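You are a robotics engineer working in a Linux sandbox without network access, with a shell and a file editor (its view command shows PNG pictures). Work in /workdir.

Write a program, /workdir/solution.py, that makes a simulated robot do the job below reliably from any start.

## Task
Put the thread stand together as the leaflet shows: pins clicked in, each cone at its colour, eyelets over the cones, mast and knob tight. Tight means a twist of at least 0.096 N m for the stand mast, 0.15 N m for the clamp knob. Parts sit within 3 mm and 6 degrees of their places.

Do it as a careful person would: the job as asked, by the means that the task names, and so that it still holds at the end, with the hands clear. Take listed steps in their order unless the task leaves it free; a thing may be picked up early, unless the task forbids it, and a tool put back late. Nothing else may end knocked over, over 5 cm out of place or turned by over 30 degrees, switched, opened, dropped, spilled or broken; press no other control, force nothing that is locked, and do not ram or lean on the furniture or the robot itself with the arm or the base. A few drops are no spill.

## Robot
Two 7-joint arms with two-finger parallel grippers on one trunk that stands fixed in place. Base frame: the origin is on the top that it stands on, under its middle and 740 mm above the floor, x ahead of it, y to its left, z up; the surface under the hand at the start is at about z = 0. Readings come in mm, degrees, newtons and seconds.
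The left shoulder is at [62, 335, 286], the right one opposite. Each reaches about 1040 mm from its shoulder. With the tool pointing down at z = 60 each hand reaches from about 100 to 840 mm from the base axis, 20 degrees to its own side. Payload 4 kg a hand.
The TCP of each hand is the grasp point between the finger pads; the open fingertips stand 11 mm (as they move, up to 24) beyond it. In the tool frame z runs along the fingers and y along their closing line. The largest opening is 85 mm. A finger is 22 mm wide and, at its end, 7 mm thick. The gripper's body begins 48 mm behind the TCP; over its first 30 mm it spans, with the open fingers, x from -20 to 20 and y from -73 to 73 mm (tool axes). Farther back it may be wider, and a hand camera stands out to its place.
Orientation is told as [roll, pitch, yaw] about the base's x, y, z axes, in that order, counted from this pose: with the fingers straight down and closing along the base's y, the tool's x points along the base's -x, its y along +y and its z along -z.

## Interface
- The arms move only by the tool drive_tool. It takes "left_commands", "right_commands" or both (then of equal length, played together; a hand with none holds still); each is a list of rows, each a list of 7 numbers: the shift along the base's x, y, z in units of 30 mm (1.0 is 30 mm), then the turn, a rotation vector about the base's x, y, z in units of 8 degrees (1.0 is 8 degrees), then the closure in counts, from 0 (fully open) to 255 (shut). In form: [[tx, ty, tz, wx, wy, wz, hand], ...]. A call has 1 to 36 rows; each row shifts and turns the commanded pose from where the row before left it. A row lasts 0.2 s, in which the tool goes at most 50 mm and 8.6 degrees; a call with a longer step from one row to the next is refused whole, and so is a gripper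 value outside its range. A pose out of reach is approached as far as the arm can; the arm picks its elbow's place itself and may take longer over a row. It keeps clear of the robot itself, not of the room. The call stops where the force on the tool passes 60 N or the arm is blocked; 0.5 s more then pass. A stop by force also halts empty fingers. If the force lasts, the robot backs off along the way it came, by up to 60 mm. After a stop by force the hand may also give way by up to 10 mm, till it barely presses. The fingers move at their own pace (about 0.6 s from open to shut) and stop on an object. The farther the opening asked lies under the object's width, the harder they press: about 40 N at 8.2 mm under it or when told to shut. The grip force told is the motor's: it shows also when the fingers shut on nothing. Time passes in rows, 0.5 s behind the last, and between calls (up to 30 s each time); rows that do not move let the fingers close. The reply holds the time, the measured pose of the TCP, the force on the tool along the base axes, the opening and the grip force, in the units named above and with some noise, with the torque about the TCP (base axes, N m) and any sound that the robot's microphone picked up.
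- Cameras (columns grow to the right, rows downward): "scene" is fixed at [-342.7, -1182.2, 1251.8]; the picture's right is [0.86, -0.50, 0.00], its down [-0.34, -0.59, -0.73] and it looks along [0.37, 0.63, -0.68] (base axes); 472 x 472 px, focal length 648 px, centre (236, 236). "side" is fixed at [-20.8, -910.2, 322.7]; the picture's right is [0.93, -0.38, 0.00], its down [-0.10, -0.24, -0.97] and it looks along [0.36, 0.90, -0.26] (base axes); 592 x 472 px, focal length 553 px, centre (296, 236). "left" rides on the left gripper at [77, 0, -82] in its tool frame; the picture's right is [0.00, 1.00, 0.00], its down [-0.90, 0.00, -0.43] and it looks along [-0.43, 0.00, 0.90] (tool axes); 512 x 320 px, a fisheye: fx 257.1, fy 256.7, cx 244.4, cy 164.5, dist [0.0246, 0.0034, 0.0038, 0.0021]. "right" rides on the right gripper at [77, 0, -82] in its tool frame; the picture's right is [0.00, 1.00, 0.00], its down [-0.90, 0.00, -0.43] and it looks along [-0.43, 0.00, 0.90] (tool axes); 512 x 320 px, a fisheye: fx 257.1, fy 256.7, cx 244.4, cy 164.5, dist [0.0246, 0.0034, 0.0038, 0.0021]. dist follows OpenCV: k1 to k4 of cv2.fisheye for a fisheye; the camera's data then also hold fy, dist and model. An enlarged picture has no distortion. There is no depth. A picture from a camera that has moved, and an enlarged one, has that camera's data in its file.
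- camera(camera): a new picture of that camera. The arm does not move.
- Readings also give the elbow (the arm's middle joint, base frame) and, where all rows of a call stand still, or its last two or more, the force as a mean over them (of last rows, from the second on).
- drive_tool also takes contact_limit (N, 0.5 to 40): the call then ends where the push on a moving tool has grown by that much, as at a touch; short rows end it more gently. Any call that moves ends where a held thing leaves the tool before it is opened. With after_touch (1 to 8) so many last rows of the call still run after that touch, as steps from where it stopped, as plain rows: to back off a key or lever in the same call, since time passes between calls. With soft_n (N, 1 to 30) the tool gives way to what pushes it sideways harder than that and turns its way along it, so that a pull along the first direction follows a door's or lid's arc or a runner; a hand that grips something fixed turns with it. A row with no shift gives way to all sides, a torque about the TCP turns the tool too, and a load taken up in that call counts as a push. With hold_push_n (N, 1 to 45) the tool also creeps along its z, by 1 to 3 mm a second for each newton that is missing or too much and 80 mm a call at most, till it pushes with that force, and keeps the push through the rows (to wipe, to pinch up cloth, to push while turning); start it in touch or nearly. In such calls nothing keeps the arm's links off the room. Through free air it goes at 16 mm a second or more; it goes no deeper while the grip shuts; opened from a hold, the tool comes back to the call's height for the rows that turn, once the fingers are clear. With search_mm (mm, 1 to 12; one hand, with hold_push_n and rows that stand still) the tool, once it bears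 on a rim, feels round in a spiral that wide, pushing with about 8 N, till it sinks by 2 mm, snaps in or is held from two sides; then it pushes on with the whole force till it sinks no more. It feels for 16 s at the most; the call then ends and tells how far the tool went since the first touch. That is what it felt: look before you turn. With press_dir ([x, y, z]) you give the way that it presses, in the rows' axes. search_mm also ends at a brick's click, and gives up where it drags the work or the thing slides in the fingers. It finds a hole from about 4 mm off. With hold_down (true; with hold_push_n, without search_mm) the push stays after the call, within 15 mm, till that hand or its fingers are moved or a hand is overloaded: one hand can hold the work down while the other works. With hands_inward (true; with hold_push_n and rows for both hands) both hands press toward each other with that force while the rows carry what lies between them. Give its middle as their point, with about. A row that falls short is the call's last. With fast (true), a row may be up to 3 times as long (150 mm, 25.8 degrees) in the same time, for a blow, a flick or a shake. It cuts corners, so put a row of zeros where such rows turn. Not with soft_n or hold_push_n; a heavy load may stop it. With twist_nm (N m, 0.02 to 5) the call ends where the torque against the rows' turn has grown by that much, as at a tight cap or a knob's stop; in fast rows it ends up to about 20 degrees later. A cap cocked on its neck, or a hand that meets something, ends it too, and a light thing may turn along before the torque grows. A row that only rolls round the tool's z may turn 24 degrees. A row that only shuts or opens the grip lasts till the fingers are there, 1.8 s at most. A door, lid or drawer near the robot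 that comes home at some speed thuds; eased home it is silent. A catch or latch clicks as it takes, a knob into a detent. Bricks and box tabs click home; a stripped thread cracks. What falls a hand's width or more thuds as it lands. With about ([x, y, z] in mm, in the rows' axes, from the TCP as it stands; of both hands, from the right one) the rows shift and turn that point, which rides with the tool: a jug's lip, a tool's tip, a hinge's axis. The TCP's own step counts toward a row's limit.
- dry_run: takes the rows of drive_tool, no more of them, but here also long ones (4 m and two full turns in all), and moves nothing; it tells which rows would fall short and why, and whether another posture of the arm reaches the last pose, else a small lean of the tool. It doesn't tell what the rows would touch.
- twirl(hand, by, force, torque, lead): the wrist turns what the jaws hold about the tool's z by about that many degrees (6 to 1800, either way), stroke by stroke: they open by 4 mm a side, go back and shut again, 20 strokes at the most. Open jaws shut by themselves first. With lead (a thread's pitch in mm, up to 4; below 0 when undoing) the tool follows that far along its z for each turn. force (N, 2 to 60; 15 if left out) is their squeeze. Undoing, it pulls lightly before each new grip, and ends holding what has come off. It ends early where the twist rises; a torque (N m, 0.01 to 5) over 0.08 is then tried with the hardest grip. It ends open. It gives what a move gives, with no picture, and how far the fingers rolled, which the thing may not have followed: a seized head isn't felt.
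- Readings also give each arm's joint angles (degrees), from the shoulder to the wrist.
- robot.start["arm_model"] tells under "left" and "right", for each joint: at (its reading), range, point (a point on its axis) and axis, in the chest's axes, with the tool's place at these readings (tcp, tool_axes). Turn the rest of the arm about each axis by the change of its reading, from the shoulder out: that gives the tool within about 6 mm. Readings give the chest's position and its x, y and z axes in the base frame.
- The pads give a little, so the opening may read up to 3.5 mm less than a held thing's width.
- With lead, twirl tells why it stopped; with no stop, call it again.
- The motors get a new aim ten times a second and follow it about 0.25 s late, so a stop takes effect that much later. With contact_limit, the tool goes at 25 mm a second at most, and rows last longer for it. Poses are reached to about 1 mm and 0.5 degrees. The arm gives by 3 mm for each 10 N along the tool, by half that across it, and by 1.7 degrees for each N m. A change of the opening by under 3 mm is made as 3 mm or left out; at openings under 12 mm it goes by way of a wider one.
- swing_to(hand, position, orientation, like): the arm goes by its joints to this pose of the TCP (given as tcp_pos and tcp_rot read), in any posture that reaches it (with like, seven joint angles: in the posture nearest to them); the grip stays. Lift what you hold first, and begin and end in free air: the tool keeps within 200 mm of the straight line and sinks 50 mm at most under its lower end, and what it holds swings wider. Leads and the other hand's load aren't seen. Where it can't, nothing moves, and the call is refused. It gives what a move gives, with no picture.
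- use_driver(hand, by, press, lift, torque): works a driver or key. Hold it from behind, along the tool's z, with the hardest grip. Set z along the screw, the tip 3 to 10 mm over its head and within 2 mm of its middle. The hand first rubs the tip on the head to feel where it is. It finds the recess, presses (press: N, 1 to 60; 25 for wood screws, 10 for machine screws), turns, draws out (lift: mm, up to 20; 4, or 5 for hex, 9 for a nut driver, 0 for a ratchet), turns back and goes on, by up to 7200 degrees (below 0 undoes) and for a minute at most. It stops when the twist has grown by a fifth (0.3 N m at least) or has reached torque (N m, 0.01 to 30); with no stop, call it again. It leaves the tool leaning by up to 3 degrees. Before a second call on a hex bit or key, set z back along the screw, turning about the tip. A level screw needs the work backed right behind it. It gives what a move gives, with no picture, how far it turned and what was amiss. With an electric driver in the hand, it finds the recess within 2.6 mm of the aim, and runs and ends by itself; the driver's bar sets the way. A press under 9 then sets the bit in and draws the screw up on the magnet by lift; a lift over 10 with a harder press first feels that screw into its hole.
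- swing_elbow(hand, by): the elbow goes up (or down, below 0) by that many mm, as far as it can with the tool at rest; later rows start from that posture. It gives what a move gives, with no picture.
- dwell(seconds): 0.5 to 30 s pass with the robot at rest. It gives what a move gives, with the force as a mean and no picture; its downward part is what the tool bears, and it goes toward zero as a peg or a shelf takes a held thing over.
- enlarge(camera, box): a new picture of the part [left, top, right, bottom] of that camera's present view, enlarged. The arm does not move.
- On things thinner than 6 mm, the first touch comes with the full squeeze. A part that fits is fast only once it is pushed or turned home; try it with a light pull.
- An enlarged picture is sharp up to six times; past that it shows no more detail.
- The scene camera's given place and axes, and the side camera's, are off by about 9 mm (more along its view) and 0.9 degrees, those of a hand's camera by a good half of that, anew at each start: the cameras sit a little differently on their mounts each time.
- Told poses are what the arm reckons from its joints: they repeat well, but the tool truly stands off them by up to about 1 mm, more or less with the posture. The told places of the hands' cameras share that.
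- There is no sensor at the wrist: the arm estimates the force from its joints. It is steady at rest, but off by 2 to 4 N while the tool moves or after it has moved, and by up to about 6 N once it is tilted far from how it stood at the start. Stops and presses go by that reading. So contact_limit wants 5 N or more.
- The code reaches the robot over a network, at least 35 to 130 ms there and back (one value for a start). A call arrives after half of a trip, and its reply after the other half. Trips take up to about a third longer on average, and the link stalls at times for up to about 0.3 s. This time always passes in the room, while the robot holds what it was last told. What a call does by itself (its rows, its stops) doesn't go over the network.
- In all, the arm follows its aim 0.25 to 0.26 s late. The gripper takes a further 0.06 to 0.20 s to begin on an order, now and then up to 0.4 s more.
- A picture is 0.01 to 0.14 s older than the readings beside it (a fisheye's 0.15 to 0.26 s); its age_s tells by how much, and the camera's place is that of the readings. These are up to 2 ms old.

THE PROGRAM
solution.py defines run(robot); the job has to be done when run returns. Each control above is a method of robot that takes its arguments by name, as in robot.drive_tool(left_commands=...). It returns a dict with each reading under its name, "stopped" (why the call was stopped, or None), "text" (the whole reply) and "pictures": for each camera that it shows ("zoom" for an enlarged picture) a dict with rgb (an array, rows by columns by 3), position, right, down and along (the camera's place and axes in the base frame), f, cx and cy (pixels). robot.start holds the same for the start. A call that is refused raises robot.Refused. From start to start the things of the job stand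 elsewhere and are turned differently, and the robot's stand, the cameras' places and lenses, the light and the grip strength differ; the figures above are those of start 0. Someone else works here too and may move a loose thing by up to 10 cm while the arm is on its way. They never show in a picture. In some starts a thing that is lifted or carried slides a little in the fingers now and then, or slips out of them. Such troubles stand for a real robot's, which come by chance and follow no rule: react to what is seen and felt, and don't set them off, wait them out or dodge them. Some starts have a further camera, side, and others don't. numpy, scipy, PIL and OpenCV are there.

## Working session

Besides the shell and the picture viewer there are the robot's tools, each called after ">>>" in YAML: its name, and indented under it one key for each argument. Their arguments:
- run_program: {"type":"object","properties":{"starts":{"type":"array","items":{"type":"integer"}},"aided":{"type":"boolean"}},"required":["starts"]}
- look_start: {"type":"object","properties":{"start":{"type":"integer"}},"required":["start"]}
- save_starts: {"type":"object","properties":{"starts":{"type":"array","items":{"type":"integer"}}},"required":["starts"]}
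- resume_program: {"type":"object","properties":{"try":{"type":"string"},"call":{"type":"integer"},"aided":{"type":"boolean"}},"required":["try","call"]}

Start 0 reads:
t: 0.0
left_tcp_pos: [363.4, 97.6, 347.9]
left_tcp_rot: [0.0, 0.0, 0.0]
left_force: [0.0, 0.0, 0.0]
left_moment: [0.0, 0.0, 0.0]
left_opening: 85.2
left_gripper_force: 0.0
left_joint angles: [24.8, 10.4, -15.2, 87.8, 2.7, 82.1, 139.8]
left_elbow: [130.0, 304.0, 700.0]
right_tcp_pos: [406.8, -214.1, 347.3]
right_tcp_rot: [0.0, 0.0, 0.1]
right_force: [0.0, 0.0, 0.0]
right_moment: [0.0, 0.0, 0.0]
right_opening: 85.2
right_gripper_force: 0.1
right_joint angles: [-34.6, 19.7, -72.5, 89.5, 18.8, 84.6, 141.3]
right_elbow: [167.0, -415.1, 684.1]
chest position: [-0.0, -0.1, 285.7]
chest axes: [[1.0, 0.0, 0.0], [0.0, 1.0, 0.0], [0.0, 0.0, 1.0]]
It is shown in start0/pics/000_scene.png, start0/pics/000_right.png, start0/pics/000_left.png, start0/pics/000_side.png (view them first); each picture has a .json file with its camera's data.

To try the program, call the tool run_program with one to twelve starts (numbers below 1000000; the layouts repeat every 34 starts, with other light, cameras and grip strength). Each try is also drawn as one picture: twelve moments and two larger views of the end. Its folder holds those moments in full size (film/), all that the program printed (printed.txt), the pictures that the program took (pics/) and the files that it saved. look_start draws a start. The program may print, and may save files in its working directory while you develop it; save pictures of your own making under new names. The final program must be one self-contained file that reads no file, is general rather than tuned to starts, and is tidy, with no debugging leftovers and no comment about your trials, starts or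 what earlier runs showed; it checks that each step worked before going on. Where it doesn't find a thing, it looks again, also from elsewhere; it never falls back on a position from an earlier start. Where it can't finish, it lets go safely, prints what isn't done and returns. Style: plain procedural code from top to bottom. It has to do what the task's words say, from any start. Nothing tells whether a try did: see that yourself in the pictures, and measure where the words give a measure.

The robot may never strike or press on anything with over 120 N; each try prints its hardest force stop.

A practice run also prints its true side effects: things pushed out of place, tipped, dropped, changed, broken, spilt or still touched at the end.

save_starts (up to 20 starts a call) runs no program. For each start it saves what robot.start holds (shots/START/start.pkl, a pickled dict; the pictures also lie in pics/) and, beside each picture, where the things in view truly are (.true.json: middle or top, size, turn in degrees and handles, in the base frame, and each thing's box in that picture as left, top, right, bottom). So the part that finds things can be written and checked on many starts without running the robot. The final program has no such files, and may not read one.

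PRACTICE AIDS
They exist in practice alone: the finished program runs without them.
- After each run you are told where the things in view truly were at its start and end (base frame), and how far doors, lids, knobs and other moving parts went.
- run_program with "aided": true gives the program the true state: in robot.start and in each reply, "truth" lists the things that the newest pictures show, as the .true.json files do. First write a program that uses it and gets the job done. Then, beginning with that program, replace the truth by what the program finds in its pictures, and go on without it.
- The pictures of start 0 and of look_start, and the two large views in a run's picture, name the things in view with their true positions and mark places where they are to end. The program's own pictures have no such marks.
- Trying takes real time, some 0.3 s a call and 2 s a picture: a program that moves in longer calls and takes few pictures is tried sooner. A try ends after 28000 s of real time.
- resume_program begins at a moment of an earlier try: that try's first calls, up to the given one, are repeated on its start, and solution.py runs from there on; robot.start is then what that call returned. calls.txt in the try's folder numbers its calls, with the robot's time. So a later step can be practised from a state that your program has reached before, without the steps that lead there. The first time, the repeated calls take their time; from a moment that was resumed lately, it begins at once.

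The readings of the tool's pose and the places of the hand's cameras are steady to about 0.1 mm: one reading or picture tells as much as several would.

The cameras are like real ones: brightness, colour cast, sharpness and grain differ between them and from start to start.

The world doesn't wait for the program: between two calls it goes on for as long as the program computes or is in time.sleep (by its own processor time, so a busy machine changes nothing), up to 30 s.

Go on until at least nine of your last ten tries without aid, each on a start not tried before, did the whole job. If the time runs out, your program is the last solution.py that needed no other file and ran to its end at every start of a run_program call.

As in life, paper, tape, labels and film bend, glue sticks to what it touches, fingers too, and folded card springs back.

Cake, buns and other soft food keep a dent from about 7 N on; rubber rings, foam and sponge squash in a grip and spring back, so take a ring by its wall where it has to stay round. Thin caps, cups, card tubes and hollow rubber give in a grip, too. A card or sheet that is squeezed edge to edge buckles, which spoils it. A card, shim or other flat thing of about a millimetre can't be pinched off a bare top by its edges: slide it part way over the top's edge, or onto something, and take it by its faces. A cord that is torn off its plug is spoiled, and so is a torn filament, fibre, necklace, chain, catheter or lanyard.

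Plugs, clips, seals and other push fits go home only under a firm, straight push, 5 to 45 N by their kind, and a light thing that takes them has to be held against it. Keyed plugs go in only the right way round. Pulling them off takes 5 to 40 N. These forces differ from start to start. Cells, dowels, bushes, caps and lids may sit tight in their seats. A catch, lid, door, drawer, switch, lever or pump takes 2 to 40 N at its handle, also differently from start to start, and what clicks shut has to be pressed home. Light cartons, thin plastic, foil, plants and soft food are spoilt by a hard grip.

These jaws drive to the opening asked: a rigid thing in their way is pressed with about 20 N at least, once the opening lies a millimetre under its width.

```bash
cd /workdir; ls -laR . | head -100; nproc; free -g; python3 -c "import sys,numpy,scipy,cv2,PIL;print(sys.version,numpy.__version__,scipy.__version__,cv2.__version__,PIL.__version__)"
```

```text
.:
total 16
drwxr-xr-x  4 agent agent 4096 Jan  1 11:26 .
drwxr-xr-x 22 root  root  4096 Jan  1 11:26 ..
drwxr-xr-x  2 agent agent 4096 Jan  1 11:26 pics
drwxr-xr-x  3 agent agent 4096 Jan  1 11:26 start0

./pics:
total 8
drwxr-xr-x 2 agent agent 4096 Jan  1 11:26 .
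drwxr-xr-x 4 agent agent 4096 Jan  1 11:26 ..

./start0:
total 12
drwxr-xr-x 3 agent agent 4096 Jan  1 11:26 .
drwxr-xr-x 4 agent agent 4096 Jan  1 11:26 ..
drwxr-xr-x 2 agent agent 4096 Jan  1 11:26 pics

./start0/pics:
total 1240
drwxr-xr-x 2 agent agent   4096 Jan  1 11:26 .
drwxr-xr-x 3 agent agent   4096 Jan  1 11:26 ..
-rw-r--r-- 1 agent agent    267 Jan  1  1970 000_left.json
-rw-r--r-- 1 agent agent 260437 Jan  1  1970 000_left.png
-rw-r--r-- 1 agent agent    263 Jan  1  1970 000_right.json
-rw-r--r-- 1 agent agent 252146 Jan  1  1970 000_right.png
-rw-r--r-- 1 agent agent    199 Jan  1  1970 000_scene.json
-rw-r--r-- 1 agent agent 357151 Jan  1  1970 000_scene.png
-rw-r--r-- 1 agent agent    196 Jan  1  1970 000_side.json
-rw-r--r-- 1 agent agent 367767 Jan  1  1970 000_side.png
2
               total        used        free      shared  buff/cache   available
Mem:               3           0           3           0           0           3
Swap:              0           0           0
3.13.15 (main, Aug  5 2026, 12:25:43) [GCC 15.3.0] 2.3.5 1.16.1 4.12.0 12.3.0
```

View /workdir/start0/pics/000_scene.png

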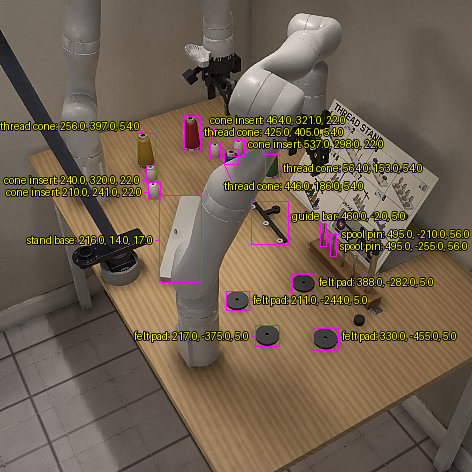

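View /workdir/start0/pics/000_right.png

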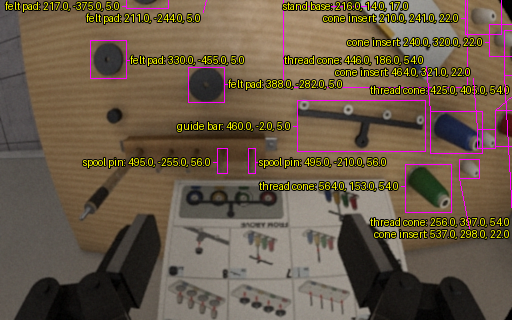

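View /workdir/start0/pics/000_left.png

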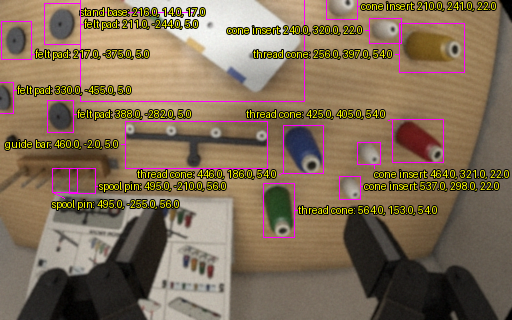

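View /workdir/start0/pics/000_side.png

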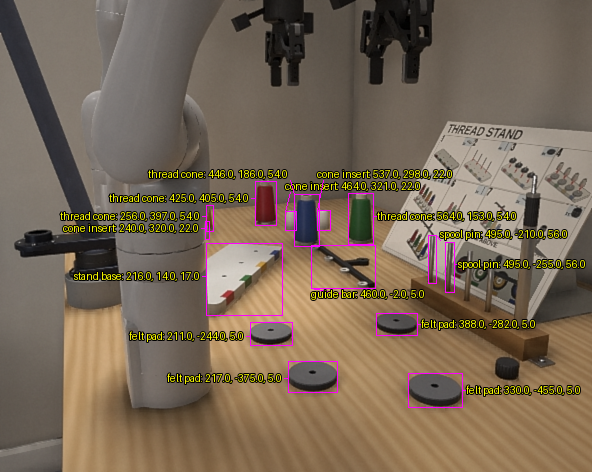

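>>> save_starts:
  starts: [0,1,2,3,4,5,6,7,8,9,10,11,12,13,14,15,16,17,18,19]

```text
shots/0: start.pkl, pics/000_scene.true.json, pics/000_right.true.json, pics/000_left.true.json, pics/000_side.true.json
shots/1: start.pkl, pics/000_scene.true.json, pics/000_right.true.json, pics/000_left.true.json, pics/000_side.true.json
shots/2: start.pkl, pics/000_scene.true.json, pics/000_right.true.json, pics/000_left.true.json, pics/000_side.true.json
shots/3: start.pkl, pics/000_scene.true.json, pics/000_right.true.json, pics/000_left.true.json, pics/000_side.true.json
shots/4: start.pkl, pics/000_scene.true.json, pics/000_right.true.json, pics/000_left.true.json, pics/000_side.true.json
shots/5: start.pkl, pics/000_scene.true.json, pics/000_right.true.json, pics/000_left.true.json, pics/000_side.true.json
shots/6: start.pkl, pics/000_scene.true.json, pics/000_right.true.json, pics/000_left.true.json, pics/000_side.true.json
shots/7: start.pkl, pics/000_scene.true.json, pics/000_right.true.json, pics/000_left.true.json, pics/000_side.true.json
shots/8: start.pkl, pics/000_scene.true.json, pics/000_right.true.json, pics/000_left.true.json, pics/000_side.true.json
shots/9: start.pkl, pics/000_scene.true.json, pics/000_right.true.json, pics/000_left.true.json, pics/000_side.true.json
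shots/10: start.pkl, pics/000_scene.true.json, pics/000_right.true.json, pics/000_left.true.json, pics/000_side.true.json
shots/11: start.pkl, pics/000_scene.true.json, pics/000_right.true.json, pics/000_left.true.json, pics/000_side.true.json
shots/12: start.pkl, pics/000_scene.true.json, pics/000_right.true.json, pics/000_left.true.json, pics/000_side.true.json
shots/13: start.pkl, pics/000_scene.true.json, pics/000_right.true.json, pics/000_left.true.json, pics/000_side.true.json
shots/14: start.pkl, pics/000_scene.true.json, pics/000_right.true.json, pics/000_left.true.json, pics/000_side.true.json
shots/15: start.pkl, pics/000_scene.true.json, pics/000_right.true.json, pics/000_left.true.json, pics/000_side.true.json
shots/16: start.pkl, pics/000_scene.true.json, pics/000_right.true.json, pics/000_left.true.json, pics/000_side.true.json
shots/17: start.pkl, pics/000_scene.true.json, pics/000_right.true.json, pics/000_left.true.json, pics/000_side.true.json
shots/18: start.pkl, pics/000_scene.true.json, pics/000_right.true.json, pics/000_left.true.json, pics/000_side.true.json
shots/19: start.pkl, pics/000_scene.true.json, pics/000_right.true.json, pics/000_left.true.json, pics/000_side.true.json
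```

```bash
cd /workdir; cat start0/pics/*.json; ls -R shots | head -40; cat shots/0/pics/*scene*.true.json
```

```text
{"position": [287.2, 97.1, 429.3], "right": [-0.0003, 1.0, -0.0006], "down": [0.9026, 0.0006, 0.4305], "along": [0.4305, -0.0004, -0.9026], "f": 257.1, "cx": 244.4, "cy": 164.5, "fy": 256.7, "dist": [0.0246, 0.0034, 0.0038, 0.0021], "model": "fisheye", "age_s": 0.26}{"position": [330.0, -214.0, 429.0], "right": [-0.002, 1.0, 0.0009], "down": [0.9029, 0.0014, 0.43], "along": [0.43, 0.0016, -0.9029], "f": 257.1, "cx": 244.4, "cy": 164.5, "fy": 256.7, "dist": [0.0246, 0.0034, 0.0038, 0.0021], "model": "fisheye", "age_s": 0.225}{"position": [-342.7, -1182.2, 1251.8], "right": [0.8639, -0.5037, 0.0], "down": [-0.3419, -0.5863, -0.7344], "along": [0.3699, 0.6344, -0.6787], "f": 648.4, "cx": 236.0, "cy": 236.0, "age_s": 0.083}{"position": [-20.8, -910.2, 322.7], "right": [0.9267, -0.3759, 0.0], "down": [-0.0962, -0.2373, -0.9667], "along": [0.3633, 0.8958, -0.2561], "f": 552.6, "cx": 296.0, "cy": 236.0, "age_s": 0.101}shots:
0
1
10
11
12
13
14
15
16
17
18
19
2
3
4
5
6
7
8
9

shots/0:
pics
start.pkl

shots/0/pics:
000_left.json
000_left.png
000_left.true.json
000_right.json
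000_right.png
000_right.true.json
000_scene.json
000_scene.png
000_scene.true.json
000_side.json
000_side.png
000_side.true.json

{"time_s": 0.0, "things": [{"name": "stand base", "centre": [216.0, 14.0, 17.0], "size": [330.0, 116.0, 34.0], "yaw": 52.0, "tilt": 0, "foot_top_z": [0.0, 34.0], "box": [159, 195, 201, 282]}, {"name": "felt pad", "centre": [388.0, -282.0, 5.0], "size": [58.0, 58.0, 9.0], "yaw": -48.0, "tilt": 0, "foot_top_z": [0.0, 9.0], "box": [292, 274, 315, 293]}, {"name": "cone insert", "centre": [240.0, 320.0, 22.0], "size": [34.0, 34.0, 44.0], "yaw": 89.0, "tilt": 0, "foot_top_z": [0.0, 44.0], "box": [146, 165, 157, 182]}, {"name": "thread cone", "centre": [425.0, 405.0, 54.0], "size": [56.0, 56.0, 108.0], "yaw": -7.0, "tilt": 0, "foot_top_z": [0.0, 108.0], "box": [184, 116, 200, 151]}, {"name": "felt pad", "centre": [217.0, -375.0, 5.0], "size": [58.0, 58.0, 9.0], "yaw": -36.0, "tilt": 0, "foot_top_z": [0.0, 9.0], "box": [255, 325, 279, 346]}, {"name": "cone insert", "centre": [210.0, 241.0, 22.0], "size": [34.0, 34.0, 44.0], "yaw": -120.0, "tilt": 0, "foot_top_z": [0.0, 44.0], "box": [148, 182, 160, 199]}, {"name": "thread cone", "centre": [564.0, 153.0, 54.0], "size": [56.0, 56.0, 108.0], "yaw": 84.0, "tilt": 0, "foot_top_z": [0.0, 108.0], "box": [265, 154, 279, 179]}, {"name": "felt pad", "centre": [211.0, -244.0, 5.0], "size": [58.0, 58.0, 9.0], "yaw": -50.0, "tilt": 0, "foot_top_z": [0.0, 9.0], "box": [226, 291, 249, 310]}, {"name": "cone insert", "centre": [464.0, 321.0, 22.0], "size": [34.0, 34.0, 44.0], "yaw": 19.0, "tilt": 0, "foot_top_z": [0.0, 44.0], "box": [210, 143, 220, 159]}, {"name": "thread cone", "centre": [256.0, 397.0, 54.0], "size": [56.0, 56.0, 108.0], "yaw": -129.0, "tilt": 0, "foot_top_z": [0.0, 108.0], "box": [137, 133, 155, 169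]}, {"name": "felt pad", "centre": [330.0, -455.0, 5.0], "size": [58.0, 58.0, 9.0], "yaw": 40.0, "tilt": 0, "foot_top_z": [0.0, 9.0], "box": [313, 328, 338, 350]}, {"name": "cone insert", "centre": [537.0, 298.0, 22.0], "size": [34.0, 34.0, 44.0], "yaw": -7.0, "tilt": 0, "foot_top_z": [0.0, 44.0], "box": [233, 140, 244, 156]}, {"name": "thread cone", "centre": [446.0, 186.0, 54.0], "size": [56.0, 56.0, 108.0], "yaw": 76.0, "tilt": 0, "foot_top_z": [0.0, 108.0], "box": [224, 149, 238, 164]}, {"name": "guide bar", "centre": [460.0, -2.0, 5.0], "size": [260.0, 78.0, 10.0], "yaw": -94.0, "tilt": 0, "foot_top_z": [0.0, 10.0], "box": [251, 201, 288, 244]}, {"name": "spool pin", "centre": [495.0, -210.0, 56.0], "size": [8.0, 8.0, 100.0], "yaw": 0.0, "tilt": 0, "foot_top_z": [6.0, 106.0], "box": [320, 223, 326, 246]}, {"name": "spool pin", "centre": [495.0, -255.0, 56.0], "size": [8.0, 8.0, 100.0], "yaw": 0.0, "tilt": 0, "foot_top_z": [6.0, 106.0], "box": [330, 233, 336, 256]}]}
```

```bash
cd /workdir; python3 -c "
import pickle,json,glob
s=pickle.load(open('shots/0/start.pkl','rb'))
for k,v in s.items():
    if k=='pictures':
        for c,p in v.items(): print(c,{a:(b if a!='rgb' else b.shape) for a,b in p.items()})
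    else: print(k,':',v)
for i in range(20):
    d={}
    for f in glob.glob(f'shots/{i}/pics/*.true.json'):
        for t in json.load(open(f))['things']:
            d[(t['name'],tuple(t['centre']))]=t
    print('---',i)
    names=sorted(set(k[0] for k in d))
    for n in names:
        L=[t for k,t in d.items() if k[0]==n]
        print('  ',n,L[0]['size'],[(*[int(x) for x in t['centre']],int(t['yaw'])) if n in('stand base','guide bar') else tuple(int(x) for x in t['centre'][:2]) for t in L], set(L[0].keys())-{'name','centre','size','yaw','tilt','foot_top_z','box'})
"
```

```text
stopped : None
text : t: 0.0
left_tcp_pos: [363.4, 97.6, 347.9]
left_tcp_rot: [0.0, 0.0, 0.0]
left_force: [0.0, 0.0, 0.0]
left_moment: [0.0, 0.0, 0.0]
left_opening: 85.2
left_gripper_force: 0.0
left_joint angles: [24.8, 10.4, -15.2, 87.8, 2.7, 82.1, 139.8]
left_elbow: [130.0, 304.0, 700.0]
right_tcp_pos: [406.8, -214.1, 347.3]
right_tcp_rot: [0.0, 0.0, 0.1]
right_force: [0.0, 0.0, 0.0]
right_moment: [0.0, 0.0, 0.0]
right_opening: 85.2
right_gripper_force: 0.1
right_joint angles: [-34.6, 19.7, -72.5, 89.5, 18.8, 84.6, 141.3]
right_elbow: [167.0, -415.1, 684.1]
chest position: [-0.0, -0.1, 285.7]
chest axes: [[1.0, 0.0, 0.0], [0.0, 1.0, 0.0], [0.0, 0.0, 1.0]]
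t : 0.0
left_tcp_pos : [363.4, 97.6, 347.9]
left_tcp_rot : [0.0, 0.0, 0.0]
left_force : [0.0, 0.0, 0.0]
left_moment : [0.0, 0.0, 0.0]
left_opening : 85.2
left_gripper_force : 0.0
left_joint angles : [24.8, 10.4, -15.2, 87.8, 2.7, 82.1, 139.8]
left_elbow : [130.0, 304.0, 700.0]
right_tcp_pos : [406.8, -214.1, 347.3]
right_tcp_rot : [0.0, 0.0, 0.1]
right_force : [0.0, 0.0, 0.0]
right_moment : [0.0, 0.0, 0.0]
right_opening : 85.2
right_gripper_force : 0.1
right_joint angles : [-34.6, 19.7, -72.5, 89.5, 18.8, 84.6, 141.3]
right_elbow : [167.0, -415.1, 684.1]
chest position : [-0.0, -0.1, 285.7]
chest axes : [[1.0, 0.0, 0.0], [0.0, 1.0, 0.0], [0.0, 0.0, 1.0]]
scene {'position': array([ -342.7, -1182.2,  1251.8]), 'right': array([ 0.8639, -0.5037,  0.    ]), 'down': array([-0.3419, -0.5863, -0.7344]), 'along': array([ 0.3699,  0.6344, -0.6787]), 'f': 648.4, 'cx': 236.0, 'cy': 236.0, 'age_s': 0.083, 'rgb': (472, 472, 3)}
right {'position': array([ 330., -214.,  429.]), 'right': array([-2.e-03,  1.e+00,  9.e-04]), 'down': array([0.9029, 0.0014, 0.43  ]), 'along': array([ 0.43  ,  0.0016, -0.9029]), 'f': 257.1, 'cx': 244.4, 'cy': 164.5, 'fy': 256.7, 'dist': array([0.0246, 0.0034, 0.0038, 0.0021]), 'model': 'fisheye', 'age_s': 0.225, 'rgb': (320, 512, 3)}
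left {'position': array([287.2,  97.1, 429.3]), 'right': array([-3.e-04,  1.e+00, -6.e-04]), 'down': array([9.026e-01, 6.000e-04, 4.305e-01]), 'along': array([ 4.305e-01, -4.000e-04, -9.026e-01]), 'f': 257.1, 'cx': 244.4, 'cy': 164.5, 'fy': 256.7, 'dist': array([0.0246, 0.0034, 0.0038, 0.0021]), 'model': 'fisheye', 'age_s': 0.26, 'rgb': (320, 512, 3)}
side {'position': array([ -20.8, -910.2,  322.7]), 'right': array([ 0.9267, -0.3759,  0.    ]), 'down': array([-0.0962, -0.2373, -0.9667]), 'along': array([ 0.3633,  0.8958, -0.2561]), 'f': 552.6, 'cx': 296.0, 'cy': 236.0, 'age_s': 0.101, 'rgb': (472, 592, 3)}
arm_model : {'left': {'at': [24.83, 10.37, -15.24, 87.83, 2.74, 82.12, 139.78], 'range': [[-175.0, 175.0], [-126.0, 126.0], [-175.0, 175.0], [2.0, 145.0], [-175.0, 175.0], [-117.0, 117.0], [-175.0, 175.0]], 'point': [[60.0, 330.0, -128.3], [62.3, 334.9, 0.0], [99.3, 324.8, 207.0], [129.6, 304.0, 414.2], [283.2, 165.8, 386.1], [363.3, 97.9, 371.7], [363.3, 97.7, 204.2]], 'axis': [[0.0, 0.0, -1.0], [0.4199, 0.9076, 0.0], [0.1634, -0.0756, 0.9837], [0.6397, 0.7671, -0.0473], [0.7567, -0.6394, -0.1364], [0.6454, 0.7638, 0.0], [0.0006, -0.0005, -1.0]], 'slides': [False, False, False, False, False, False, False], 'tcp': [363.4, 97.7, 62.2], 'tool_axes': [[-1.0, -0.0004, -0.0006], [-0.0004, 1.0, -0.0005], [0.0006, -0.0005, -1.0]]}, 'right': {'at': [-34.58, 19.72, -72.55, 89.49, 18.84, 84.65, 141.34], 'range': [[-175.0, 175.0], [-126.0, 126.0], [-175.0, 175.0], [2.0, 145.0], [-175.0, 175.0], [-117.0, 117.0], [-175.0, 175.0]], 'point': [[60.0, -330.0, -128.3], [56.9, -334.4, 0.0], [111.8, -380.0, 198.1], [166.6, -415.4, 398.2], [324.8, -280.7, 380.9], [406.9, -214.5, 371.0], [406.8, -214.2, 203.6]], 'axis': [[0.0, 0.0, 1.0], [0.5675, 0.8233, 0.0], [-0.2778, 0.1915, -0.9413], [-0.5692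, 0.7566, 0.3219], [-0.7763, -0.6235, 0.0929], [-0.6262, 0.7797, 0.0005], [-0.0001, -0.0007, 1.0]], 'slides': [False, False, False, False, False, False, False], 'tcp': [406.8, -214.1, 61.5], 'tool_axes': [[-1.0, -0.002, -0.0001], [-0.002, 1.0, 0.0007], [0.0001, 0.0007, -1.0]]}}
--- 0
   cone insert [34.0, 34.0, 44.0] [(240, 320), (210, 241), (464, 321), (537, 298)] set()
   felt pad [58.0, 58.0, 9.0] [(388, -282), (217, -375), (211, -244), (330, -455)] set()
   guide bar [260.0, 78.0, 10.0] [(460, -2, 5, -94)] set()
   spool pin [8.0, 8.0, 100.0] [(495, -210), (495, -255)] set()
   stand base [330.0, 116.0, 34.0] [(216, 14, 17, 52)] set()
   thread cone [56.0, 56.0, 108.0] [(425, 405), (564, 153), (256, 397), (446, 186)] set()
--- 1
   cone insert [34.0, 34.0, 44.0] [(305, 367), (150, 93), (150, 1), (150, 374)] set()
   felt pad [58.0, 58.0, 9.0] [(74, -197), (180, -327), (218, -211), (112, -79)] set()
   guide bar [260.0, 78.0, 10.0] [(416, 30, 5, 84)] set()
   spool pin [8.0, 8.0, 100.0] [(445, -160), (445, -205)] set()
   stand base [330.0, 116.0, 34.0] [(288, 71, 17, -90)] set()
   thread cone [56.0, 56.0, 108.0] [(469, 471), (266, 293), (168, 283), (430, 311)] set()
--- 2
   cone insert [34.0, 34.0, 44.0] [(204, 188), (154, 277), (196, 123), (280, 294)] set()
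   felt pad [58.0, 58.0, 9.0] [(290, -293), (625, -297), (354, -183), (285, -439)] set()
   guide bar [260.0, 78.0, 10.0] [(470, 108, 5, -87)] set()
   spool pin [8.0, 8.0, 100.0] [(495, -110), (495, -155)] set()
   stand base [330.0, 116.0, 34.0] [(335, 80, 17, -90)] set()
   thread cone [56.0, 56.0, 108.0] [(366, 535), (366, 306), (163, 434), (476, 302)] set()
--- 3
   cone insert [34.0, 34.0, 44.0] [(166, 115), (190, 347), (201, 248), (405, 415)] set()
   felt pad [58.0, 58.0, 9.0] [(270, -363), (406, -267), (675, -408), (136, -58)] set()
   guide bar [260.0, 78.0, 10.0] [(461, 6, 5, -87)] set()
   spool pin [8.0, 8.0, 100.0] [(495, -210), (495, -255)] set()
   stand base [330.0, 116.0, 34.0] [(333, -21, 17, -91)] set()
   thread cone [56.0, 56.0, 108.0] [(460, 515), (457, 182), (275, 447), (421, 285)] set()
--- 4
   cone insert [34.0, 34.0, 44.0] [(606, 329), (479, 409), (219, 345), (539, 332)] set()
   felt pad [58.0, 58.0, 9.0] [(387, -127), (364, -243), (149, -385), (413, -363)] set()
   guide bar [260.0, 78.0, 10.0] [(470, 64, 5, 82)] set()
   spool pin [8.0, 8.0, 100.0] [(495, -160), (495, -205)] set()
   stand base [330.0, 116.0, 34.0] [(304, 101, 17, -78)] set()
   thread cone [56.0, 56.0, 108.0] [(506, 515), (467, 245), (302, 494), (418, 338)] set()
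--- 5
   cone insert [34.0, 34.0, 44.0] [(501, 120), (759, 14), (473, 185), (722, 222)] set()
   felt pad [58.0, 58.0, 9.0] [(-91, 32), (187, -336), (250, 149), (158, 247)] set()
   guide bar [260.0, 78.0, 10.0] [(450, -114, 5, -180)] set()
   spool pin [8.0, 8.0, 100.0] [(240, -145), (195, -145)] set()
   stand base [330.0, 116.0, 34.0] [(383, 5, 17, -179)] set()
   thread cone [56.0, 56.0, 108.0] [(839, -94), (632, -133), (652, 15), (720, -96)] set()
--- 6
   cone insert [34.0, 34.0, 44.0] [(202, 246), (315, 254), (138, 43), (489, 264)] set()
   felt pad [58.0, 58.0, 9.0] [(353, -416), (282, -303), (76, -229), (231, -207)] set()
   guide bar [260.0, 78.0, 10.0] [(430, 33, 5, -80)] set()
   spool pin [8.0, 8.0, 100.0] [(445, -160), (445, -205)] set()
   stand base [330.0, 116.0, 34.0] [(285, 30, 17, -90)] set()
   thread cone [56.0, 56.0, 108.0] [(449, 381), (396, 277), (207, 504), (272, 374)] set()
--- 7
   cone insert [34.0, 34.0, 44.0] [(194, 106), (161, 180), (263, 343), (312, 424)] set()
   felt pad [58.0, 58.0, 9.0] [(655, -180), (276, -294), (296, -138), (153, -12)] set()
   guide bar [260.0, 78.0, 10.0] [(489, 100, 5, -88)] set()
   spool pin [8.0, 8.0, 100.0] [(495, -110), (495, -155)] set()
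   stand base [330.0, 116.0, 34.0] [(326, 104, 17, -93)] set()
   thread cone [56.0, 56.0, 108.0] [(468, 556), (461, 332), (227, 494), (522, 429)] set()
--- 8
   cone insert [34.0, 34.0, 44.0] [(341, 472), (235, 379), (172, 292), (229, 208)] set()
   felt pad [58.0, 58.0, 9.0] [(549, -305), (187, -46), (427, -355), (255, -246)] set()
   guide bar [260.0, 78.0, 10.0] [(459, -1, 5, -88)] set()
   spool pin [8.0, 8.0, 100.0] [(495, -210), (495, -255)] set()
   stand base [330.0, 116.0, 34.0] [(335, -20, 17, -90)] set()
   thread cone [56.0, 56.0, 108.0] [(452, 392), (470, 212), (333, 357), (569, 279)] set()
--- 9
   cone insert [34.0, 34.0, 44.0] [(354, 414), (449, 155), (105, 164), (218, 320)] set()
   felt pad [58.0, 58.0, 9.0] [(358, -272), (228, -254), (279, -378), (599, -370)] set()
   guide bar [260.0, 78.0, 10.0] [(489, -14, 5, -84)] set()
   spool pin [8.0, 8.0, 100.0] [(495, -210), (495, -255)] set()
   stand base [330.0, 116.0, 34.0] [(287, -20, 17, -107)] set()
   thread cone [56.0, 56.0, 108.0] [(589, 383), (379, 247), (210, 471), (469, 314)] set()
--- 10
   cone insert [34.0, 34.0, 44.0] [(169, 23), (279, 151), (171, -119), (250, 290)] set()
   felt pad [58.0, 58.0, 9.0] [(149, -441), (183, -338), (602, -423), (304, -462)] set()
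   guide bar [260.0, 78.0, 10.0] [(467, -74, 5, -92)] set()
   spool pin [8.0, 8.0, 100.0] [(495, -310), (495, -355)] set()
   stand base [330.0, 116.0, 34.0] [(331, -148, 17, -84)] set()
   thread cone [56.0, 56.0, 108.0] [(553, 324), (468, 105), (326, 345), (432, 203)] set()
--- 11
   cone insert [34.0, 34.0, 44.0] [(524, 15), (250, 280), (522, 219), (157, 265)] set()
   felt pad [58.0, 58.0, 9.0] [(383, -441), (387, -189), (595, -259), (433, -285)] set()
   guide bar [260.0, 78.0, 10.0] [(432, 118, 5, -87)] set()
   spool pin [8.0, 8.0, 100.0] [(495, -110), (495, -155)] set()
   stand base [330.0, 116.0, 34.0] [(222, 62, 17, 51)] set()
   thread cone [56.0, 56.0, 108.0] [(469, 488), (387, 323), (335, 418), (466, 398)] set()
--- 12
   cone insert [34.0, 34.0, 44.0] [(369, 356), (183, -53), (212, 227), (324, 507)] set()
   felt pad [58.0, 58.0, 9.0] [(575, -385), (315, -307), (202, -167), (172, -296)] set()
   guide bar [260.0, 78.0, 10.0] [(484, -13, 5, -99)] set()
   spool pin [8.0, 8.0, 100.0] [(495, -210), (495, -255)] set()
   stand base [330.0, 116.0, 34.0] [(337, -27, 17, -92)] set()
   thread cone [56.0, 56.0, 108.0] [(528, 378), (383, 232), (214, 368), (528, 193)] set()
--- 13
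   cone insert [34.0, 34.0, 44.0] [(504, 270), (115, 198), (319, 289), (538, 362)] set()
   felt pad [58.0, 58.0, 9.0] [(125, -85), (160, 12), (416, -438), (652, -255)] set()
   guide bar [260.0, 78.0, 10.0] [(476, 69, 5, -100)] set()
   spool pin [8.0, 8.0, 100.0] [(495, -160), (495, -205)] set()
   stand base [330.0, 116.0, 34.0] [(335, 30, 17, -90)] set()
   thread cone [56.0, 56.0, 108.0] [(326, 377), (425, 292), (298, 544), (431, 419)] set()
--- 14
   cone insert [34.0, 34.0, 44.0] [(128, 188), (203, 319), (252, 190), (246, 253)] set()
   felt pad [58.0, 58.0, 9.0] [(204, -382), (437, -413), (242, -282), (407, -278)] set()
   guide bar [260.0, 78.0, 10.0] [(485, -40, 5, -89)] set()
   spool pin [8.0, 8.0, 100.0] [(495, -210), (495, -255)] set()
   stand base [330.0, 116.0, 34.0] [(234, -19, 17, 41)] set()
   thread cone [56.0, 56.0, 108.0] [(480, 468), (364, 241), (259, 421), (347, 339)] set()
--- 15
   cone insert [34.0, 34.0, 44.0] [(169, 49), (160, 241), (181, 343), (499, 493)] set()
   felt pad [58.0, 58.0, 9.0] [(170, -259), (161, -88), (310, -267), (353, -166)] set()
   guide bar [260.0, 78.0, 10.0] [(409, 155, 5, -88)] set()
   spool pin [8.0, 8.0, 100.0] [(445, -60), (445, -105)] set()
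   stand base [330.0, 116.0, 34.0] [(289, 131, 17, -89)] set()
   thread cone [56.0, 56.0, 108.0] [(356, 557), (305, 376), (235, 558), (467, 415)] set()
--- 16
   cone insert [34.0, 34.0, 44.0] [(480, 587), (184, 281), (160, 73), (638, 391)] set()
   felt pad [58.0, 58.0, 9.0] [(187, -26), (400, -313), (573, -193), (285, -302)] set()
   guide bar [260.0, 78.0, 10.0] [(469, 163, 5, -96)] set()
   spool pin [8.0, 8.0, 100.0] [(495, -110), (495, -155)] set()
   stand base [330.0, 116.0, 34.0] [(328, 81, 17, -86)] set()
   thread cone [56.0, 56.0, 108.0] [(289, 574), (469, 353), (221, 364), (420, 453)] set()
--- 17
   cone insert [34.0, 34.0, 44.0] [(478, 275), (398, 496), (212, 477), (119, 239)] set()
   felt pad [58.0, 58.0, 9.0] [(172, 10), (395, -372), (612, -218), (416, -168)] set()
   guide bar [260.0, 78.0, 10.0] [(477, 89, 5, -97)] set()
   spool pin [8.0, 8.0, 100.0] [(495, -110), (495, -155)] set()
   stand base [330.0, 116.0, 34.0] [(319, 59, 17, -92)] set()
   thread cone [56.0, 56.0, 108.0] [(287, 613), (353, 314), (339, 412), (473, 421)] set()
--- 18
   cone insert [34.0, 34.0, 44.0] [(344, 361), (391, 250), (255, 226), (589, 301)] set()
   felt pad [58.0, 58.0, 9.0] [(308, -268), (581, -368), (404, -309), (366, -420)] set()
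   guide bar [260.0, 78.0, 10.0] [(483, -29, 5, -90)] set()
   spool pin [8.0, 8.0, 100.0] [(495, -210), (495, -255)] set()
   stand base [330.0, 116.0, 34.0] [(274, -15, 17, 121)] set()
   thread cone [56.0, 56.0, 108.0] [(558, 415), (468, 185), (345, 450), (470, 366)] set()
--- 19
   cone insert [34.0, 34.0, 44.0] [(172, 58), (380, 479), (132, 247), (433, 412)] set()
   felt pad [58.0, 58.0, 9.0] [(389, -409), (105, -196), (343, -161), (532, -341)] set()
   guide bar [260.0, 78.0, 10.0] [(414, 100, 5, -90)] set()
   spool pin [8.0, 8.0, 100.0] [(445, -110), (445, -155)] set()
   stand base [330.0, 116.0, 34.0] [(292, 83, 17, -89)] set()
   thread cone [56.0, 56.0, 108.0] [(295, 467), (410, 279), (159, 493), (324, 325)] set()
```

```bash
cd /workdir; mkdir -p tmp; python3 -c "
import cv2,numpy as np
for cam,n in (('scene',4),('side',3)):
    ims=[cv2.imread(f'shots/{i}/pics/000_{cam}.png') for i in range(12)]
    rows=[np.hstack(ims[r*n:(r+1)*n]) for r in range(12//n)]
    cv2.imwrite(f'tmp/all_{cam}.png',np.vstack(rows))
"
```

```text
(no output)
```

View /workdir/tmp/all_scene.png

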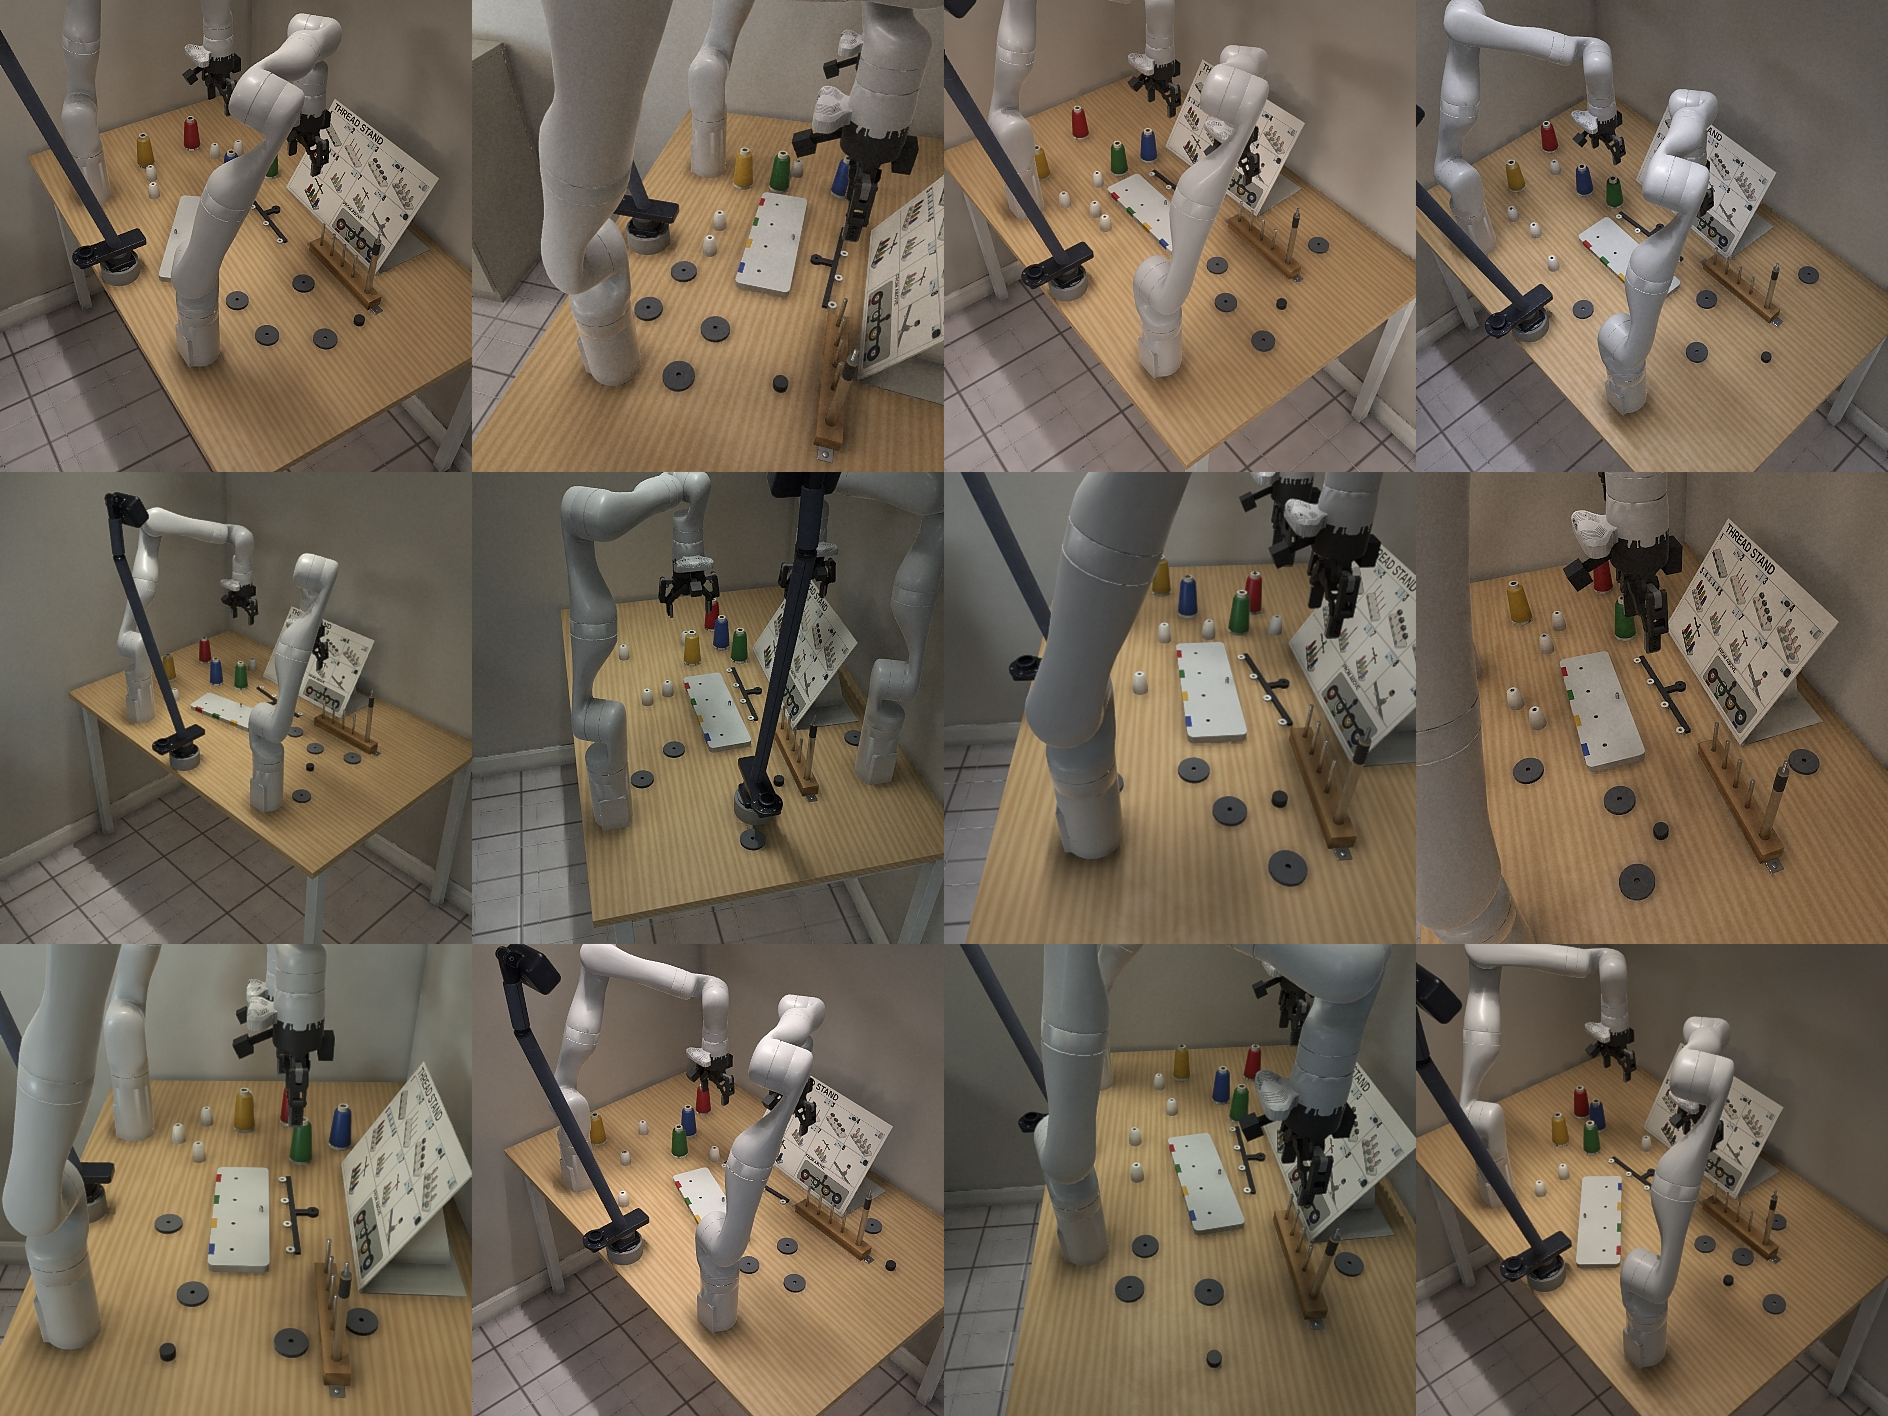

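>>> save_starts:
  starts: [20,21,22,23,24,25,26,27,28,29,30,31,32,33]

```text
shots/20: start.pkl, pics/000_scene.true.json, pics/000_right.true.json, pics/000_left.true.json, pics/000_side.true.json
shots/21: start.pkl, pics/000_scene.true.json, pics/000_right.true.json, pics/000_left.true.json, pics/000_side.true.json
shots/22: start.pkl, pics/000_scene.true.json, pics/000_right.true.json, pics/000_left.true.json, pics/000_side.true.json
shots/23: start.pkl, pics/000_scene.true.json, pics/000_right.true.json, pics/000_left.true.json, pics/000_side.true.json
shots/24: start.pkl, pics/000_scene.true.json, pics/000_right.true.json, pics/000_left.true.json, pics/000_side.true.json
shots/25: start.pkl, pics/000_scene.true.json, pics/000_right.true.json, pics/000_left.true.json, pics/000_side.true.json
shots/26: start.pkl, pics/000_scene.true.json, pics/000_right.true.json, pics/000_left.true.json, pics/000_side.true.json
shots/27: start.pkl, pics/000_scene.true.json, pics/000_right.true.json, pics/000_left.true.json, pics/000_side.true.json
shots/28: start.pkl, pics/000_scene.true.json, pics/000_right.true.json, pics/000_left.true.json, pics/000_side.true.json
shots/29: start.pkl, pics/000_scene.true.json, pics/000_right.true.json, pics/000_left.true.json, pics/000_side.true.json
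shots/30: start.pkl, pics/000_scene.true.json, pics/000_right.true.json, pics/000_left.true.json, pics/000_side.true.json
shots/31: start.pkl, pics/000_scene.true.json, pics/000_right.true.json, pics/000_left.true.json, pics/000_side.true.json
shots/32: start.pkl, pics/000_scene.true.json, pics/000_right.true.json, pics/000_left.true.json, pics/000_side.true.json
shots/33: start.pkl, pics/000_scene.true.json, pics/000_right.true.json, pics/000_left.true.json, pics/000_side.true.json
```

```bash
cd /workdir; cat > solution.py <<'E'
import numpy as np
def run(robot):
    print([k for k in dir(robot) if not k.startswith('_')])
    print(robot.start.get('truth'))
    r=robot.enlarge(camera='side',box=[400,110,592,330])
    print(r['text'], {k:(v if k!='rgb' else v.shape) for k,v in r['pictures']['zoom'].items()})
    r=robot.enlarge(camera='right',box=[160,170,380,320])
    print(r['text'], {k:(v if k!='rgb' else v.shape) for k,v in r['pictures']['zoom'].items()})
    # tilt the right hand to face the leaflet
    rows=[[-0.1,0.25,0,0,-0.5,0,0]]*8
    r=robot.drive_tool(right_commands=rows, left_commands=[[0,0.5,0,0,0,0,0]]*8)
    print(r['text'], list(r['pictures']))
    r=robot.camera(camera='right')
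    print(r['text'], list(r['pictures']))
    for b in ([120,60,380,320],[130,70,260,170],[250,70,380,170],[130,150,260,250],[250,150,380,250]):
        r=robot.enlarge(camera='right',box=b)
E
python3 -c "
import pickle,json,glob
for i in range(20,34):
    d={}
    for f in glob.glob(f'shots/{i}/pics/*.true.json'):
        for t in json.load(open(f))['things']:
            d[(t['name'],tuple(t['centre']))]=t
    print('---',i)
    names=sorted(set(k[0] for k in d))
    for n in names:
        L=[t for k,t in d.items() if k[0]==n]
        print('  ',n,[(*[int(x) for x in t['centre']],int(t['yaw'])) if n in('stand base','guide bar') else tuple(int(x) for x in t['centre'][:2]) for t in L])
"
```

```text
--- 20
   cone insert [(513, 443), (166, 345), (86, 47), (146, -47)]
   felt pad [(526, -304), (376, -262), (282, -318), (170, -178)]
   guide bar [(401, 38, 5, -89)]
   spool pin [(445, -160), (445, -205)]
   stand base [(285, 30, 17, -90)]
   thread cone [(368, 459), (413, 249), (289, 378), (486, 337)]
--- 21
   cone insert [(118, -16), (620, 250), (488, 214), (171, -93)]
   felt pad [(314, -390), (98, -217), (220, -247), (203, -469)]
   guide bar [(469, -83, 5, -86)]
   spool pin [(495, -260), (495, -305)]
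   stand base [(334, -60, 17, -89)]
   thread cone [(598, 334), (459, 144), (308, 249), (323, 154)]
--- 22
   cone insert [(503, 460), (241, 216), (554, 246), (473, 393)]
   felt pad [(561, -452), (197, -301), (413, -258), (310, -459)]
   guide bar [(472, 41, 5, -75)]
   spool pin [(495, -210), (495, -255)]
   stand base [(289, -37, 17, -92)]
   thread cone [(598, 453), (361, 258), (209, 317), (443, 269)]
--- 23
   cone insert [(283, 214), (528, 337), (228, 368), (189, 131)]
   felt pad [(188, 5), (411, -449), (267, -431), (568, -351)]
   guide bar [(474, 66, 5, -91)]
   spool pin [(495, -160), (495, -205)]
   stand base [(345, -7, 17, -91)]
   thread cone [(407, 536), (430, 256), (260, 293), (336, 392)]
--- 24
   cone insert [(194, 287), (272, 268), (269, 348), (353, 613)]
   felt pad [(296, -196), (384, -52), (423, -268), (598, -238)]
   guide bar [(464, 150, 5, -90)]
   spool pin [(495, -60), (495, -105)]
   stand base [(252, 47, 17, -88)]
   thread cone [(521, 569), (438, 339), (271, 474), (351, 333)]
--- 25
   cone insert [(340, 320), (418, 536), (224, 469), (229, 205)]
   felt pad [(219, -232), (231, 125), (659, -190), (336, -228)]
   guide bar [(492, 99, 5, -85)]
   spool pin [(495, -110), (495, -155)]
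   stand base [(343, 65, 17, -90)]
   thread cone [(594, 435), (419, 298), (322, 481), (371, 392)]
--- 26
   cone insert [(155, 117), (355, 585), (481, 439), (228, 596)]
   felt pad [(236, -273), (373, -399), (319, -129), (117, 20)]
   guide bar [(414, 150, 5, -90)]
   spool pin [(445, -60), (445, -105)]
   stand base [(293, 127, 17, -93)]
   thread cone [(447, 601), (377, 357), (161, 406), (330, 455)]
--- 27
   cone insert [(478, 382), (199, 199), (516, 309), (250, 303)]
   felt pad [(679, -306), (135, -206), (323, -374), (264, -140)]
   guide bar [(477, 117, 5, -79)]
   spool pin [(495, -110), (495, -155)]
   stand base [(339, 83, 17, 91)]
   thread cone [(417, 587), (336, 309), (194, 450), (361, 431)]
--- 28
   cone insert [(156, 409), (571, 344), (209, 203), (442, 398)]
   felt pad [(187, -97), (409, -479), (90, -176), (333, -253)]
   guide bar [(463, 44, 5, -93)]
   spool pin [(495, -160), (495, -205)]
   stand base [(338, 22, 17, -89)]
   thread cone [(452, 505), (348, 289), (258, 305), (469, 286)]
--- 29
   cone insert [(504, 352), (291, 295), (599, 483), (470, 585)]
   felt pad [(410, -132), (90, -182), (371, -357), (256, -283)]
   guide bar [(428, 66, 5, 58)]
   spool pin [(495, -110), (495, -155)]
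   stand base [(233, 38, 17, -97)]
   thread cone [(390, 561), (500, 277), (169, 471), (305, 385)]
--- 30
   cone insert [(532, 122), (142, 233), (438, 322), (243, -13)]
   felt pad [(220, -240), (323, -464), (373, -374), (300, -621)]
   guide bar [(464, -100, 5, -90)]
   spool pin [(495, -310), (495, -355)]
   stand base [(347, -127, 17, -91)]
   thread cone [(346, 351), (416, 110), (241, 180), (380, 192)]
--- 31
   cone insert [(149, 16), (421, 481), (591, 240), (298, 233)]
   felt pad [(190, -334), (315, -467), (91, -87), (337, -294)]
   guide bar [(458, -10, 5, -86)]
   spool pin [(495, -210), (495, -255)]
   stand base [(307, -4, 17, -90)]
   thread cone [(388, 394), (437, 219), (298, 379), (435, 310)]
--- 32
   cone insert [(185, 44), (151, 323), (337, 319), (185, 173)]
   felt pad [(386, -452), (108, -105), (212, -87), (410, -349)]
   guide bar [(458, 51, 5, -89)]
   spool pin [(495, -160), (495, -205)]
   stand base [(335, 30, 17, -90)]
   thread cone [(467, 467), (457, 240), (370, 430), (472, 334)]
--- 33
   cone insert [(233, 448), (192, 254), (129, -3), (136, 162)]
   felt pad [(295, -303), (347, -202), (86, -182), (310, -433)]
   guide bar [(427, 53, 5, -90)]
   spool pin [(445, -160), (445, -205)]
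   stand base [(289, 30, 17, -89)]
   thread cone [(397, 416), (323, 265), (180, 371), (422, 283)]
```

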